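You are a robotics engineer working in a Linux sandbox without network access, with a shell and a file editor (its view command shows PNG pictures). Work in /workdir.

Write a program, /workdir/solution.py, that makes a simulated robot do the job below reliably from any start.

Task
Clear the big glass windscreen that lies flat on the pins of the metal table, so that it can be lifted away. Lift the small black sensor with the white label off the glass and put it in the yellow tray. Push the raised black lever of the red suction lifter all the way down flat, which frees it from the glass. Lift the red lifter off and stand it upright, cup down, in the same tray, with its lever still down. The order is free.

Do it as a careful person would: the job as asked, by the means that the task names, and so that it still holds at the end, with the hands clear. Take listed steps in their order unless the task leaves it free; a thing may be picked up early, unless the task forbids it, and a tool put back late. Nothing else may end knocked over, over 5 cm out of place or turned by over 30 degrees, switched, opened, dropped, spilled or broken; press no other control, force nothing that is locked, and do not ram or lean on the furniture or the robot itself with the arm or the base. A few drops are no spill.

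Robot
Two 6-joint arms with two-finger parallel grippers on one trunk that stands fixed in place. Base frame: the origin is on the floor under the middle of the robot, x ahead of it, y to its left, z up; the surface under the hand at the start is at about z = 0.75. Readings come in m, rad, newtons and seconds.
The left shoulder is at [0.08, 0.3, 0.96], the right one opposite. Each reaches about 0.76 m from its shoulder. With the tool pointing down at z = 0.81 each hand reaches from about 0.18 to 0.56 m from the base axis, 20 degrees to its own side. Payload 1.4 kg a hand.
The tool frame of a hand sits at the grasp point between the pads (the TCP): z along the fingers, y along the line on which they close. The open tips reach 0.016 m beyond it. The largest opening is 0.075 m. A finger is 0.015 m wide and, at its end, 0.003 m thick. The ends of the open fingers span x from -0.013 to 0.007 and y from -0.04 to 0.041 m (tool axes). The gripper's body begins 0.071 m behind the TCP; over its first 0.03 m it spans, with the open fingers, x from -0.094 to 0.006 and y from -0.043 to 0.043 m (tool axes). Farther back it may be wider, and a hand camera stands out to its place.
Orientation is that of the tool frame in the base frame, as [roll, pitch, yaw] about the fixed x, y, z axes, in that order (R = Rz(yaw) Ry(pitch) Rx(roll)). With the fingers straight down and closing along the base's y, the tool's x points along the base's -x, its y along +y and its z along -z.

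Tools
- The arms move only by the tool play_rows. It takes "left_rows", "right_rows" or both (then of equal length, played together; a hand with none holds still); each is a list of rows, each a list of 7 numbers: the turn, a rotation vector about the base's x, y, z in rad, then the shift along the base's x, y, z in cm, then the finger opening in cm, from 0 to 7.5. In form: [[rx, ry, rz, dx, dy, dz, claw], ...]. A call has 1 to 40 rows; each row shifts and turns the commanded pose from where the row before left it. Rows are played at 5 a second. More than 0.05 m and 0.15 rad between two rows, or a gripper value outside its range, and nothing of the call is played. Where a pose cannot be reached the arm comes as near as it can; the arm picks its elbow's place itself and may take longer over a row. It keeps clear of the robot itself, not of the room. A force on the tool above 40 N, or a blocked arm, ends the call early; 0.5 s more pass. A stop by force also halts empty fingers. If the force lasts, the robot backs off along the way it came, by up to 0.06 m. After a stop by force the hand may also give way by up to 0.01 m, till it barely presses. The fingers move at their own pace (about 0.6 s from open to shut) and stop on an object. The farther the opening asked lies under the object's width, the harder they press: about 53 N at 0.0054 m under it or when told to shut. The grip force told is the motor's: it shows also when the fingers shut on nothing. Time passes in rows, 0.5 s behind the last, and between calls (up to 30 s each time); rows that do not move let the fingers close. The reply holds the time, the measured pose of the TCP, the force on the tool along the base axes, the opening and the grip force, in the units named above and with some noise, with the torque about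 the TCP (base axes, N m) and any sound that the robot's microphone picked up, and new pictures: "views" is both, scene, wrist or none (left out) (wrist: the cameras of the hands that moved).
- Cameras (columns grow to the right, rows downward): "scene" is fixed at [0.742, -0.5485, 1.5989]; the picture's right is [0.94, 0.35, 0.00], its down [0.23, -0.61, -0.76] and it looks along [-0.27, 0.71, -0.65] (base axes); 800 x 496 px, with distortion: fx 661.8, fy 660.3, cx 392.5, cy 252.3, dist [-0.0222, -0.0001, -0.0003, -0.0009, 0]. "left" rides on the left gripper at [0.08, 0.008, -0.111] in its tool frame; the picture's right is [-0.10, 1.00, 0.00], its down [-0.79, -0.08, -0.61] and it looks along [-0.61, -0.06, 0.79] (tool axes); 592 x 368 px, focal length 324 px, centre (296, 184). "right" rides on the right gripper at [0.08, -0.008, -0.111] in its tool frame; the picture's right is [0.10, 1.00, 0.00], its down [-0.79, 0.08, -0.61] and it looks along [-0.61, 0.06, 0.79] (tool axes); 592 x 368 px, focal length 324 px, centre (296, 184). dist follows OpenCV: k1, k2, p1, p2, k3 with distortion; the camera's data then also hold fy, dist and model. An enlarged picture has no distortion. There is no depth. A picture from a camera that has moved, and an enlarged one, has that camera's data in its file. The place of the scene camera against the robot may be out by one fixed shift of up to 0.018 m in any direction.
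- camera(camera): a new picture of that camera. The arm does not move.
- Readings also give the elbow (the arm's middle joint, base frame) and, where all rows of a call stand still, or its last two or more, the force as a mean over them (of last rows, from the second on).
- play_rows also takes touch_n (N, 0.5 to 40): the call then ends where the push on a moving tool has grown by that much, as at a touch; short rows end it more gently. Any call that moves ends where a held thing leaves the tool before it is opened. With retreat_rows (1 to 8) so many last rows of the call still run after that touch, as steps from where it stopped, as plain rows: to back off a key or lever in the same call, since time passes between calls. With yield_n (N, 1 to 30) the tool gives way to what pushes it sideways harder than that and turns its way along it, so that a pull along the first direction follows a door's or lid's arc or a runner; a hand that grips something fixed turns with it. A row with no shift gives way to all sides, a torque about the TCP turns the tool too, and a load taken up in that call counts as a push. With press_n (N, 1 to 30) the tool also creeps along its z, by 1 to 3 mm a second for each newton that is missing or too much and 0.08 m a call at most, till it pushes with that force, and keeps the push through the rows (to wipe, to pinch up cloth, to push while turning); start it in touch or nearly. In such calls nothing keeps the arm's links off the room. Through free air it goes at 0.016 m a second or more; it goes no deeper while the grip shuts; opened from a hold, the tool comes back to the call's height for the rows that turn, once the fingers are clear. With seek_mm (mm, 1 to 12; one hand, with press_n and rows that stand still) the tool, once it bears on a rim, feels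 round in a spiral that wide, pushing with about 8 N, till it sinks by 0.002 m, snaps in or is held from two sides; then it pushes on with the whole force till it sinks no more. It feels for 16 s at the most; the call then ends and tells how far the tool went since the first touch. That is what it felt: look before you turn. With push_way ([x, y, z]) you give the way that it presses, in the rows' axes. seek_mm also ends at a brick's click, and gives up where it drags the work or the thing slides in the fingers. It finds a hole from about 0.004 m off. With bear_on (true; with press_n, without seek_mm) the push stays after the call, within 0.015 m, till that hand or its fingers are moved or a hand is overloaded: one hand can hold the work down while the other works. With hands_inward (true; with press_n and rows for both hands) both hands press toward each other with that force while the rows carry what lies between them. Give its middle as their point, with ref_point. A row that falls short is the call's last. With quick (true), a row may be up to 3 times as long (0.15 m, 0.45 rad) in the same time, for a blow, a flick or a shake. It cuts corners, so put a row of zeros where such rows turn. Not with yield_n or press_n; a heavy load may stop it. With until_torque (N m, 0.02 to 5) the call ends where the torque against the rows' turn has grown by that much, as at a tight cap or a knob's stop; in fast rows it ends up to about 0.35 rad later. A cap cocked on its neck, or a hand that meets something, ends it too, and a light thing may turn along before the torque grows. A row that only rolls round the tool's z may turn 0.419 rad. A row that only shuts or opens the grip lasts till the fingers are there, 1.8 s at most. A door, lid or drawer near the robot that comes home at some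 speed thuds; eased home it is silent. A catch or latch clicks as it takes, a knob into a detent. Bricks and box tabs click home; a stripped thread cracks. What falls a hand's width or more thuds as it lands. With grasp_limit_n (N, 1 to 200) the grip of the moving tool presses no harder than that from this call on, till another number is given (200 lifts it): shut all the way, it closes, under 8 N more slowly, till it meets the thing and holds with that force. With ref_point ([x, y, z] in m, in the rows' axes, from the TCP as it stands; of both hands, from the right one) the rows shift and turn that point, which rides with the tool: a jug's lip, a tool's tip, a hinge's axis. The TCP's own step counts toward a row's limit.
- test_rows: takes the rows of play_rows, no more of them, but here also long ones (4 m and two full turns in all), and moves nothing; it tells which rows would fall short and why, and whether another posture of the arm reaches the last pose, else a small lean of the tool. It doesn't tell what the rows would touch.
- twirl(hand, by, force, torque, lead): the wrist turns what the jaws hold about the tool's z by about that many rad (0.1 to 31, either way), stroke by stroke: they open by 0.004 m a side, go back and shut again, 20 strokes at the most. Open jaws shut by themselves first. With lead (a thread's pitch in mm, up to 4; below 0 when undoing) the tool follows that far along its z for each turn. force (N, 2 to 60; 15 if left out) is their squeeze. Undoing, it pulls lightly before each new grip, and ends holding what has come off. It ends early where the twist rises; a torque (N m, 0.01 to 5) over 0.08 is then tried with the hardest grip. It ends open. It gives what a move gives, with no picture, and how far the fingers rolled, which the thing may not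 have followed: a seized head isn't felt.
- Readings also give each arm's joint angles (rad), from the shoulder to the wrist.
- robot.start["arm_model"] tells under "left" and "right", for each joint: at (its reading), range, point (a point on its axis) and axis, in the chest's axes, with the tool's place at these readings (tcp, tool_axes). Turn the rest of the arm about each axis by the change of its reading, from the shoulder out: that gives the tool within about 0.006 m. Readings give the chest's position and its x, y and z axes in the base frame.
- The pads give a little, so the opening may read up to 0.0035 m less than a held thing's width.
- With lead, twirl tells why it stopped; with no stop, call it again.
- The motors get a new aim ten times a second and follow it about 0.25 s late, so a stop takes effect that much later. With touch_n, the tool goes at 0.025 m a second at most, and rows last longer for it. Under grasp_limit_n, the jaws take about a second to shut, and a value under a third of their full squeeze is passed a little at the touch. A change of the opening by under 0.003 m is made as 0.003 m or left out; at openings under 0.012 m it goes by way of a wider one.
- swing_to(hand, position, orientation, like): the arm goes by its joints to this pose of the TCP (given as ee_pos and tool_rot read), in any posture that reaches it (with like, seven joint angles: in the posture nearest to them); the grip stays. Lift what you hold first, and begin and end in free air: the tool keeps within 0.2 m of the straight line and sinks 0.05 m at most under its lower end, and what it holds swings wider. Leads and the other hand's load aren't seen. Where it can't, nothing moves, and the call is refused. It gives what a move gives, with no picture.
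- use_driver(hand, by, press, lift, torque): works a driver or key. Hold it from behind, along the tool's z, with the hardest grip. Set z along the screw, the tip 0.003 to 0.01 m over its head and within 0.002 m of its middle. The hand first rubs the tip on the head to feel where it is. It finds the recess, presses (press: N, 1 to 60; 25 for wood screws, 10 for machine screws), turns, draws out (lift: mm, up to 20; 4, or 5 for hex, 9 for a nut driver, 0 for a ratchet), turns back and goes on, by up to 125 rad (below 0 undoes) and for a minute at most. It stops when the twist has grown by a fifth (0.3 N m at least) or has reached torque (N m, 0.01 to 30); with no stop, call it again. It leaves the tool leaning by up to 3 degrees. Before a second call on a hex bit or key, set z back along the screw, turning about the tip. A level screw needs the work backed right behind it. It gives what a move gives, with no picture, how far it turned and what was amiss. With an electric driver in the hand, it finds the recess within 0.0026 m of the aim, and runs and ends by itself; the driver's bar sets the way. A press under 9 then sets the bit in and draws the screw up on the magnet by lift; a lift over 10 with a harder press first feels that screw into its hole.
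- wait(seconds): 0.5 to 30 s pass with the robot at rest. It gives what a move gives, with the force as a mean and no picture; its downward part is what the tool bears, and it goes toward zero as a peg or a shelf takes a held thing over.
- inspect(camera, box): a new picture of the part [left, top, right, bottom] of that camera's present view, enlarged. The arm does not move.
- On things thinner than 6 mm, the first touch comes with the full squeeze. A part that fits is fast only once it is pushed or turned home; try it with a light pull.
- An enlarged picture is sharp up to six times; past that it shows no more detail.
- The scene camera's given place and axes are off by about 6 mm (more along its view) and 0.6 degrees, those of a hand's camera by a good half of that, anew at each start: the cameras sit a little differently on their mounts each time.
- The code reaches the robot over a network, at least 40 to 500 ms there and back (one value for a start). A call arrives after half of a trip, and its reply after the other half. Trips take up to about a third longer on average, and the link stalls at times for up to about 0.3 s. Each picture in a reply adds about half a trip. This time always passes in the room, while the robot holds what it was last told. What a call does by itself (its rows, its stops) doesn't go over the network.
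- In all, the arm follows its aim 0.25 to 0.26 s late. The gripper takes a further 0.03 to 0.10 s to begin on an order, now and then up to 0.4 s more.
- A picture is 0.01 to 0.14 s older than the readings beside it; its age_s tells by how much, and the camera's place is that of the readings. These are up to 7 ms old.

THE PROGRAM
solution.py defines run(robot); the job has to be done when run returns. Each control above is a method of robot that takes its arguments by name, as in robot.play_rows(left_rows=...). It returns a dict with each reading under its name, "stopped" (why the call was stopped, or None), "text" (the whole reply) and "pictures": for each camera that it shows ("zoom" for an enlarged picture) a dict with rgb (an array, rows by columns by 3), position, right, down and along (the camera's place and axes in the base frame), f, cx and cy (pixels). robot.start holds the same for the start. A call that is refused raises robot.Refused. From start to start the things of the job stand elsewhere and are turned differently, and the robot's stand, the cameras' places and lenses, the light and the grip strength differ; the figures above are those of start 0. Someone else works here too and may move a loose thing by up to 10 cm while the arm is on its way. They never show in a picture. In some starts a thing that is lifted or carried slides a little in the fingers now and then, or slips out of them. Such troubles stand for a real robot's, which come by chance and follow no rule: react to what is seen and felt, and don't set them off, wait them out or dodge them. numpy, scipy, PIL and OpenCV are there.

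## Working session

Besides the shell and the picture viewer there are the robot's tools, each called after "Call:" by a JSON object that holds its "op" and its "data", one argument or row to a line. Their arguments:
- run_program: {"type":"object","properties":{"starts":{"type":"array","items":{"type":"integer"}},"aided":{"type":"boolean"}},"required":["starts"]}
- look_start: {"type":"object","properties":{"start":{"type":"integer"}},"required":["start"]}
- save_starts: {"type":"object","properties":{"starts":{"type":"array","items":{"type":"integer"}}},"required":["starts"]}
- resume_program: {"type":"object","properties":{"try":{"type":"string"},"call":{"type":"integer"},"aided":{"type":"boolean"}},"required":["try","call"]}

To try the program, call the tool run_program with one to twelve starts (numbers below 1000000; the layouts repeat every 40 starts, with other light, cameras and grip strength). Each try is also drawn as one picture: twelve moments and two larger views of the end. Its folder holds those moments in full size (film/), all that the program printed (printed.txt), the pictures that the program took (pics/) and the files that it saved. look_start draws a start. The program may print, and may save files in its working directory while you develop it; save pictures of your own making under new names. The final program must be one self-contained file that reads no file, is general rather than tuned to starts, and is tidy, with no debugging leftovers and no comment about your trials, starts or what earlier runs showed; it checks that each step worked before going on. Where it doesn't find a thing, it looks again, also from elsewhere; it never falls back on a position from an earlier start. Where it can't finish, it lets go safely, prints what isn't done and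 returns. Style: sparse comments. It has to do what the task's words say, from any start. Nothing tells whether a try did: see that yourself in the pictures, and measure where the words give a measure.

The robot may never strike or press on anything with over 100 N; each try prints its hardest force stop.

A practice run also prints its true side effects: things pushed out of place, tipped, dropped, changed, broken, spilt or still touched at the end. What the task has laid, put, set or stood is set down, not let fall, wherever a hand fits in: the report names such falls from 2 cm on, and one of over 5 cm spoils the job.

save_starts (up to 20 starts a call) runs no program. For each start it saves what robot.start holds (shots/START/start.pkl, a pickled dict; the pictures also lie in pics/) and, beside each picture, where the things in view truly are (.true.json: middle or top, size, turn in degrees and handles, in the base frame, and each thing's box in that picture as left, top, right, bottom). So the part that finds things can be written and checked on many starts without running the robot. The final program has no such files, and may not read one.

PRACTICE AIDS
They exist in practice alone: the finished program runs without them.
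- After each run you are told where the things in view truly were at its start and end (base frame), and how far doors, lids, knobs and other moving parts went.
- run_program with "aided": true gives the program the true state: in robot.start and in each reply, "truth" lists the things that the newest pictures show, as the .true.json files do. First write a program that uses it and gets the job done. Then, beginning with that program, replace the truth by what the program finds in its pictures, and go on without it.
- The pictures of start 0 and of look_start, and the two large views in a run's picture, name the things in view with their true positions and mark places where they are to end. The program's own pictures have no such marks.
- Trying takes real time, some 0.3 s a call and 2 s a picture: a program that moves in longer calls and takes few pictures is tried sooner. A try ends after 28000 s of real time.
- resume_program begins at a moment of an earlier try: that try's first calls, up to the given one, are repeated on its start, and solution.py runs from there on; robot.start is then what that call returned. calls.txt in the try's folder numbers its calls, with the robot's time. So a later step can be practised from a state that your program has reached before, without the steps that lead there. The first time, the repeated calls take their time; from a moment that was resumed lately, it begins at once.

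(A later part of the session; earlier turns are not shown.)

Call:
{"op": "run_program", "data": {
  "starts": [433,434,435,436,437,438,439,440]
}}

```text
start 433: the program ran to its end; ended at 236 s after 116 calls; force stops 0; side effects: none; picture: runs/052_start433/film.png
truly, at the start (base frame, m): rain sensor middle [0.654, -0.053, 0.98], turned -127.0 degrees; kit tray top [0.338, 0.077, 0.754], turned -5.0 degrees; red lifter lever middle [0.604, 0.106, 1.014], turned to 51.9 degrees (shut 0.0, open 52.0); suction lifter middle [0.62, 0.106, 1.005], turned -90.0 degrees; near stop roller middle [0.494, -0.19, 0.901], turned to 0.0 degrees (shut 0.0, open 360.0); kit tray middle [0.338, 0.077, 0.767], turned -5.0 degrees
truly, at the end (base frame, m): rain sensor middle [0.284, 0.115, 0.765], turned 146.0 degrees; kit tray top [0.34, 0.077, 0.754], turned -5.0 degrees; red lifter lever middle [0.343, 0.068, 0.791], turned to -0.0 degrees (shut 0.0, open 52.0); suction lifter middle [0.37, 0.066, 0.802], turned -94.0 degrees; far stop roller middle [0.494, -0.56, 0.901], turned to 0.0 degrees (shut 0.0, open 360.0)
truly, parts that move: red lifter lever turns from 0 (shut) to 52 (open) degrees: 51.9 at the start, -0 to 51.9 on the way, -0 at the end; near stop roller turns from 0 (shut) to 360 (open) degrees: 0 at the start, 0 to 0 on the way, 0 at the end; far stop roller turns from 0 (shut) to 360 (open) degrees: 0 at the start, 0 to 0 on the way, 0 at the end; glass feeler slides from 0 (shut) to 25 (open) mm: 10.8 at the start, 10.8 to 10.8 on the way, 10.8 at the end
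Done.

start 434: the program ran to its end; ended at 397 s after 160 calls; force stops 0; side effects: none; picture: runs/052_start434/film.png
truly, at the start (base frame, m): rain sensor middle [0.774, 0.028, 0.978], turned 74.0 degrees; kit tray top [0.366, 0.103, 0.754], turned -9.0 degrees; red lifter lever middle [0.654, 0.156, 1.014], turned to 51.9 degrees (shut 0.0, open 52.0); suction lifter middle [0.67, 0.156, 1.005], turned -90.0 degrees; near stop roller middle [0.544, -0.14, 0.901], turned to 0.0 degrees (shut 0.0, open 360.0); kit tray middle [0.366, 0.103, 0.767], turned -9.0 degrees; far stop roller middle [0.544, -0.51, 0.901], turned to 0.0 degrees (shut 0.0, open 360.0); glass feeler middle [0.79, 0.47, 0.88], slid to 0.0108 (shut 0.0, open 0.025)
truly, at the end (base frame, m): rain sensor middle [0.315, 0.143, 0.765], turned -20.0 degrees; kit tray top [0.369, 0.102, 0.754], turned -9.0 degrees; red lifter lever middle [0.369, 0.085, 0.791], turned to -0.0 degrees (shut 0.0, open 52.0); suction lifter middle [0.395, 0.085, 0.802], turned -90.0 degrees
truly, parts that move: red lifter lever turns from 0 (shut) to 52 (open) degrees: 51.9 at the start, -0 to 51.9 on the way, -0 at the end; near stop roller turns from 0 (shut) to 360 (open) degrees: 0 at the start, 0 to 0 on the way, 0 at the end; far stop roller turns from 0 (shut) to 360 (open) degrees: 0 at the start, 0 to 0 on the way, 0 at the end; glass feeler slides from 0 (shut) to 25 (open) mm: 10.8 at the start, 10.8 to 10.8 on the way, 10.8 at the end
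Done.

start 435: the program ran to its end; ended at 255 s after 130 calls; force stops 0; side effects: none; picture: runs/052_start435/film.png
truly, at the start (base frame, m): rain sensor middle [0.582, -0.355, 0.985], turned 36.0 degrees; kit tray top [0.532, 0.124, 0.754], turned -117.0 degrees; red lifter lever middle [0.715, -0.14, 1.014], turned to 51.9 degrees (shut 0.0, open 52.0); suction lifter middle [0.725, -0.152, 1.005], turned -135.0 degrees; far stop roller middle [0.165, -0.533, 0.901], turned to 0.0 degrees (shut 0.0, open 360.0); near stop roller middle [0.427, -0.272, 0.901], turned to 0.0 degrees (shut 0.0, open 360.0); kit tray middle [0.532, 0.124, 0.767], turned -117.0 degrees
truly, at the end (base frame, m): rain sensor middle [0.527, 0.052, 0.765], turned 63.0 degrees; kit tray top [0.533, 0.125, 0.754], turned -117.0 degrees; red lifter lever middle [0.528, 0.152, 0.791], turned to -0.0 degrees (shut 0.0, open 52.0); suction lifter middle [0.555, 0.152, 0.802], turned -90.0 degrees; far stop roller middle [0.165, -0.533, 0.901], turned to 0.0 degrees (shut 0.0, open 360.0); near stop roller middle [0.427, -0.272, 0.901], turned to 0.0 degrees (shut 0.0, open 360.0); black-edged windscreen middle [0.695, -0.687, 0.937], turned 135.0 degrees
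truly, parts that move: red lifter lever turns from 0 (shut) to 52 (open) degrees: 51.9 at the start, -0 to 51.9 on the way, -0 at the end; far stop roller turns from 0 (shut) to 360 (open) degrees: 0 at the start, 0 to 0 on the way, 0 at the end; near stop roller turns from 0 (shut) to 360 (open) degrees: 0 at the start, 0 to 0 on the way, 0 at the end; glass feeler slides from 0 (shut) to 25 (open) mm: 10.8 at the start, 10.8 to 10.8 on the way, 10.8 at the end
Setback: the sensor has moved, or what the hand holds.
Done.

start 436: the program ran to its end; ended at 292 s after 135 calls; force stops 0; side effects: none; picture: runs/052_start436/film.png
truly, at the start (base frame, m): rain sensor middle [0.613, -0.157, 0.983], turned -59.0 degrees; kit tray top [0.3, 0.102, 0.754], turned 78.0 degrees; red lifter lever middle [0.554, 0.056, 1.014], turned to 51.9 degrees (shut 0.0, open 52.0); suction lifter middle [0.57, 0.056, 1.005], turned -90.0 degrees; near stop roller middle [0.444, -0.24, 0.901], turned to 0.0 degrees (shut 0.0, open 360.0); kit tray middle [0.3, 0.102, 0.767], turned 78.0 degrees; far stop roller middle [0.444, -0.61, 0.901], turned to 0.0 degrees (shut 0.0, open 360.0); glass feeler middle [0.69, 0.37, 0.88], slid to 0.0108 (shut 0.0, open 0.025)
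truly, at the end (base frame, m): rain sensor middle [0.252, 0.057, 0.765], turned 53.0 degrees; kit tray top [0.304, 0.103, 0.754], turned 78.0 degrees; red lifter lever middle [0.289, 0.117, 0.791], turned to -0.0 degrees (shut 0.0, open 52.0); suction lifter middle [0.314, 0.127, 0.802], turned -68.0 degrees; far stop roller middle [0.444, -0.61, 0.901], turned to 0.0 degrees (shut 0.0, open 360.0); near stop roller middle [0.444, -0.24, 0.901], turned to 0.0 degrees (shut 0.0, open 360.0)
truly, parts that move: red lifter lever turns from 0 (shut) to 52 (open) degrees: 51.9 at the start, 0 to 51.9 on the way, -0 at the end; near stop roller turns from 0 (shut) to 360 (open) degrees: 0 at the start, 0 to 0 on the way, 0 at the end; far stop roller turns from 0 (shut) to 360 (open) degrees: 0 at the start, 0 to 0 on the way, 0 at the end; glass feeler slides from 0 (shut) to 25 (open) mm: 10.8 at the start, 10.8 to 10.8 on the way, 10.8 at the end
Done.

start 437: the program ran to its end; ended at 253 s after 119 calls; force stops 0; side effects: none; picture: runs/052_start437/film.png
truly, at the start (base frame, m): rain sensor middle [0.672, 0.003, 0.98], turned -128.0 degrees; kit tray top [0.323, 0.126, 0.754], turned 168.0 degrees; red lifter lever middle [0.654, 0.156, 1.014], turned to 51.9 degrees (shut 0.0, open 52.0); suction lifter middle [0.67, 0.156, 1.005], turned -90.0 degrees; near stop roller middle [0.544, -0.14, 0.901], turned to 0.0 degrees (shut 0.0, open 360.0); kit tray middle [0.323, 0.126, 0.767], turned 168.0 degrees; far stop roller middle [0.544, -0.51, 0.901], turned to 0.0 degrees (shut 0.0, open 360.0); glass feeler middle [0.79, 0.47, 0.88], slid to 0.0108 (shut 0.0, open 0.025)
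truly, at the end (base frame, m): rain sensor middle [0.394, 0.145, 0.765], turned -173.0 degrees; kit tray top [0.324, 0.126, 0.754], turned 168.0 degrees; red lifter lever middle [0.28, 0.123, 0.791], turned to -0.0 degrees (shut 0.0, open 52.0); suction lifter middle [0.307, 0.125, 0.802], turned -85.0 degrees; far stop roller middle [0.544, -0.51, 0.901], turned to 0.0 degrees (shut 0.0, open 360.0)
truly, parts that move: red lifter lever turns from 0 (shut) to 52 (open) degrees: 51.9 at the start, -0 to 51.9 on the way, -0 at the end; near stop roller turns from 0 (shut) to 360 (open) degrees: 0 at the start, 0 to 0 on the way, 0 at the end; far stop roller turns from 0 (shut) to 360 (open) degrees: 0 at the start, 0 to 0 on the way, 0 at the end; glass feeler slides from 0 (shut) to 25 (open) mm: 10.8 at the start, 10.8 to 10.8 on the way, 10.8 at the end
Done.

start 438: the program ran to its end; ended at 384 s after 143 calls; force stops 0; side effects: none; picture: runs/052_start438/film.png
truly, at the start (base frame, m): rain sensor middle [0.708, -0.107, 0.983], turned -104.0 degrees; red lifter lever middle [0.604, 0.106, 1.014], turned to 51.9 degrees (shut 0.0, open 52.0); suction lifter middle [0.62, 0.106, 1.005], turned -90.0 degrees; near stop roller middle [0.494, -0.19, 0.901], turned to 0.0 degrees (shut 0.0, open 360.0); kit tray middle [0.305, -0.118, 0.767], turned -5.0 degrees; far stop roller middle [0.494, -0.56, 0.901], turned to 0.0 degrees (shut 0.0, open 360.0)
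truly, at the end (base frame, m): rain sensor middle [0.241, -0.146, 0.765], turned 20.0 degrees; kit tray top [0.306, -0.119, 0.754], turned -5.0 degrees; red lifter lever middle [0.304, -0.125, 0.791], turned to -0.0 degrees (shut 0.0, open 52.0); suction lifter middle [0.331, -0.122, 0.802], turned -85.0 degrees; far stop roller middle [0.494, -0.56, 0.901], turned to 0.0 degrees (shut 0.0, open 360.0)
truly, parts that move: red lifter lever turns from 0 (shut) to 52 (open) degrees: 51.9 at the start, 0 to 51.9 on the way, -0 at the end; near stop roller turns from 0 (shut) to 360 (open) degrees: 0 at the start, 0 to 0 on the way, 0 at the end; far stop roller turns from 0 (shut) to 360 (open) degrees: 0 at the start, 0 to 0 on the way, 0 at the end; glass feeler slides from 0 (shut) to 25 (open) mm: 10.8 at the start, 10.8 to 10.8 on the way, 10.8 at the end
Done.

start 439: the program ran to its end; ended at 347 s after 155 calls; force stops 0; side effects: none; picture: runs/052_start439/film.png
truly, at the start (base frame, m): rain sensor middle [0.773, -0.189, 0.985], turned 112.0 degrees; kit tray top [0.339, 0.136, 0.754], turned 99.0 degrees; red lifter lever middle [0.654, 0.056, 1.014], turned to 51.9 degrees (shut 0.0, open 52.0); suction lifter middle [0.67, 0.056, 1.005], turned -90.0 degrees; near stop roller middle [0.544, -0.24, 0.901], turned to 0.0 degrees (shut 0.0, open 360.0); kit tray middle [0.339, 0.136, 0.767], turned 99.0 degrees; far stop roller middle [0.544, -0.61, 0.901], turned to 0.0 degrees (shut 0.0, open 360.0); glass feeler middle [0.79, 0.37, 0.88], slid to 0.0108 (shut 0.0, open 0.025)
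truly, at the end (base frame, m): rain sensor middle [0.318, 0.074, 0.765], turned 71.0 degrees; kit tray top [0.34, 0.137, 0.754], turned 99.0 degrees; red lifter lever middle [0.33, 0.146, 0.791], turned to -0.0 degrees (shut 0.0, open 52.0); suction lifter middle [0.35, 0.165, 0.802], turned -45.0 degrees; far stop roller middle [0.544, -0.61, 0.901], turned to 0.0 degrees (shut 0.0, open 360.0)
truly, parts that move: red lifter lever turns from 0 (shut) to 52 (open) degrees: 51.9 at the start, -0 to 51.9 on the way, -0 at the end; near stop roller turns from 0 (shut) to 360 (open) degrees: 0 at the start, 0 to 0 on the way, 0 at the end; far stop roller turns from 0 (shut) to 360 (open) degrees: 0 at the start, 0 to 0 on the way, 0 at the end; glass feeler slides from 0 (shut) to 25 (open) mm: 10.8 at the start, 10.8 to 10.8 on the way, 10.8 at the end
Done.

start 440: the program ran to its end; ended at 483 s after 187 calls; force stops 0; side effects: none; picture: runs/052_start440/film.png
truly, at the start (base frame, m): rain sensor middle [0.784, -0.043, 0.98], turned 12.0 degrees; kit tray top [0.369, 0.077, 0.754], turned -63.0 degrees; red lifter lever middle [0.704, 0.106, 1.014], turned to 51.9 degrees (shut 0.0, open 52.0); suction lifter middle [0.72, 0.106, 1.005], turned -90.0 degrees; near stop roller middle [0.594, -0.19, 0.901], turned to 0.0 degrees (shut 0.0, open 360.0); kit tray middle [0.369, 0.077, 0.767], turned -63.0 degrees; far stop roller middle [0.594, -0.56, 0.901], turned to 0.0 degrees (shut 0.0, open 360.0)
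truly, at the end (base frame, m): rain sensor middle [0.379, 0.152, 0.765], turned 94.0 degrees; kit tray top [0.371, 0.079, 0.754], turned -64.0 degrees; red lifter lever middle [0.363, 0.038, 0.791], turned to -0.0 degrees (shut 0.0, open 52.0); suction lifter middle [0.381, 0.058, 0.802], turned -42.0 degrees; far stop roller middle [0.594, -0.56, 0.901], turned to 0.0 degrees (shut 0.0, open 360.0)
truly, parts that move: red lifter lever turns from 0 (shut) to 52 (open) degrees: 51.9 at the start, -0 to 51.9 on the way, -0 at the end; near stop roller turns from 0 (shut) to 360 (open) degrees: 0 at the start, 0 to 0 on the way, 0 at the end; far stop roller turns from 0 (shut) to 360 (open) degrees: 0 at the start, 0 to 0 on the way, 0 at the end; glass feeler slides from 0 (shut) to 25 (open) mm: 10.8 at the start, 10.8 to 10.8 on the way, 10.8 at the end
Done.
```

```bash
cd /workdir && for s in 433 434 435 436 437 438 439 440; do echo "== $s"; cat runs/052_start$s/printed.txt | tail -5; grep -i -n "slip\|left the\|leaves\|thud\|lost" runs/052_start$s/calls.txt | head -5; done; ls runs/052_start435; echo; for d in runs/0{48,49,50,51,52}_start4*; do n=$(grep -i -c "slip\|left the\|leaves\|thud" $d/calls.txt); [ "$n" != 0 ] && echo $d $n; done; head -5 runs/052_start435/calls.txt
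```

```text
== 433
Done.
== 434
Done.
== 435
Setback: the sensor has moved, or what the hand holds.
Done.
== 436
Done.
== 437
Done.
== 438
Done.
== 439
Done.
== 440
Done.
calls.txt
film
film.png
pics
printed.txt
solution.py

1 3.3 s play_rows
2 11.8 s play_rows
3 13.8 s play_rows
4 14.6 s swing_to
5 15.9 s play_rows
```

View /workdir/runs/052_start440/film.png

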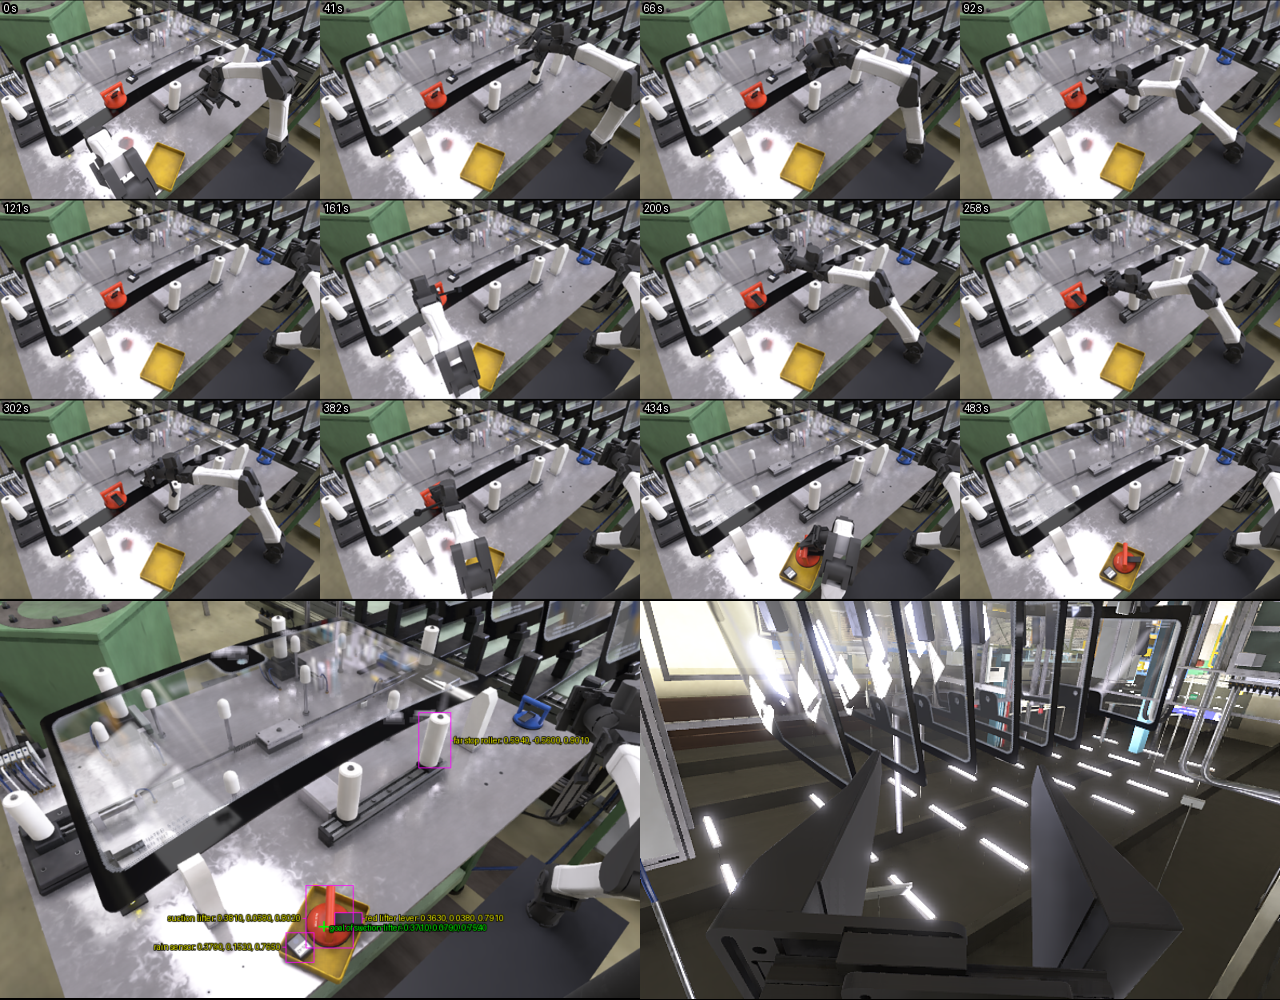

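```bash
cd /workdir && for d in $(ls -d runs/*_start4[0-4][0-9] | sort); do if cmp -s $d/solution.py solution.py; then t=$(tr '\n' '|' < $d/printed.txt); [ "$t" != "Done.|" ] && echo "$d: $t"; fi; done; echo; n=0; for d in runs/*_start4[0-4][0-9]; do cmp -s $d/solution.py solution.py && n=$((n+1)); done; echo $n; grep -n "slipped\|has left\|lost" solution.py | head -20
```

```text
runs/049_start401: Setback: the tray has moved, or what the hand holds.|Done.|
runs/049_start402: Setback: the right arm had to stop (stopped in row 7 (right hand): the held thing left the tool; the commanded pose is now the measured one).|Setback: the tray has moved, or what the hand holds.|Done.|
runs/049_start405: Setback: the right arm had to stop (stopped in row 8 (right hand): the held thing left the tool; the commanded pose is now the measured one).|Done.|
runs/051_start427: Setback: the right arm had to stop (stopped in row 7 (right hand): the held thing left the tool; the commanded pose is now the measured one).|Done.|
runs/051_start432: Setback: the right arm had to stop (stopped in row 5 (right hand): the held thing left the tool; the commanded pose is now the measured one).|Done.|
runs/052_start435: Setback: the sensor has moved, or what the hand holds.|Done.|

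40
933:            raise Setback(f'the {self.held} slipped out of the fingers')
1359:        self.setbacks, self.lost = Counter(), set()
1409:        self.lost -= seen
1425:        self.lost -= seen
1698:            if name in held or name in self.lost or not self.belief.stowed(name):
1708:            if thing.name not in self.belief.anchor or thing.name in self.lost:
1728:                self.lost.add(arm.held)
```

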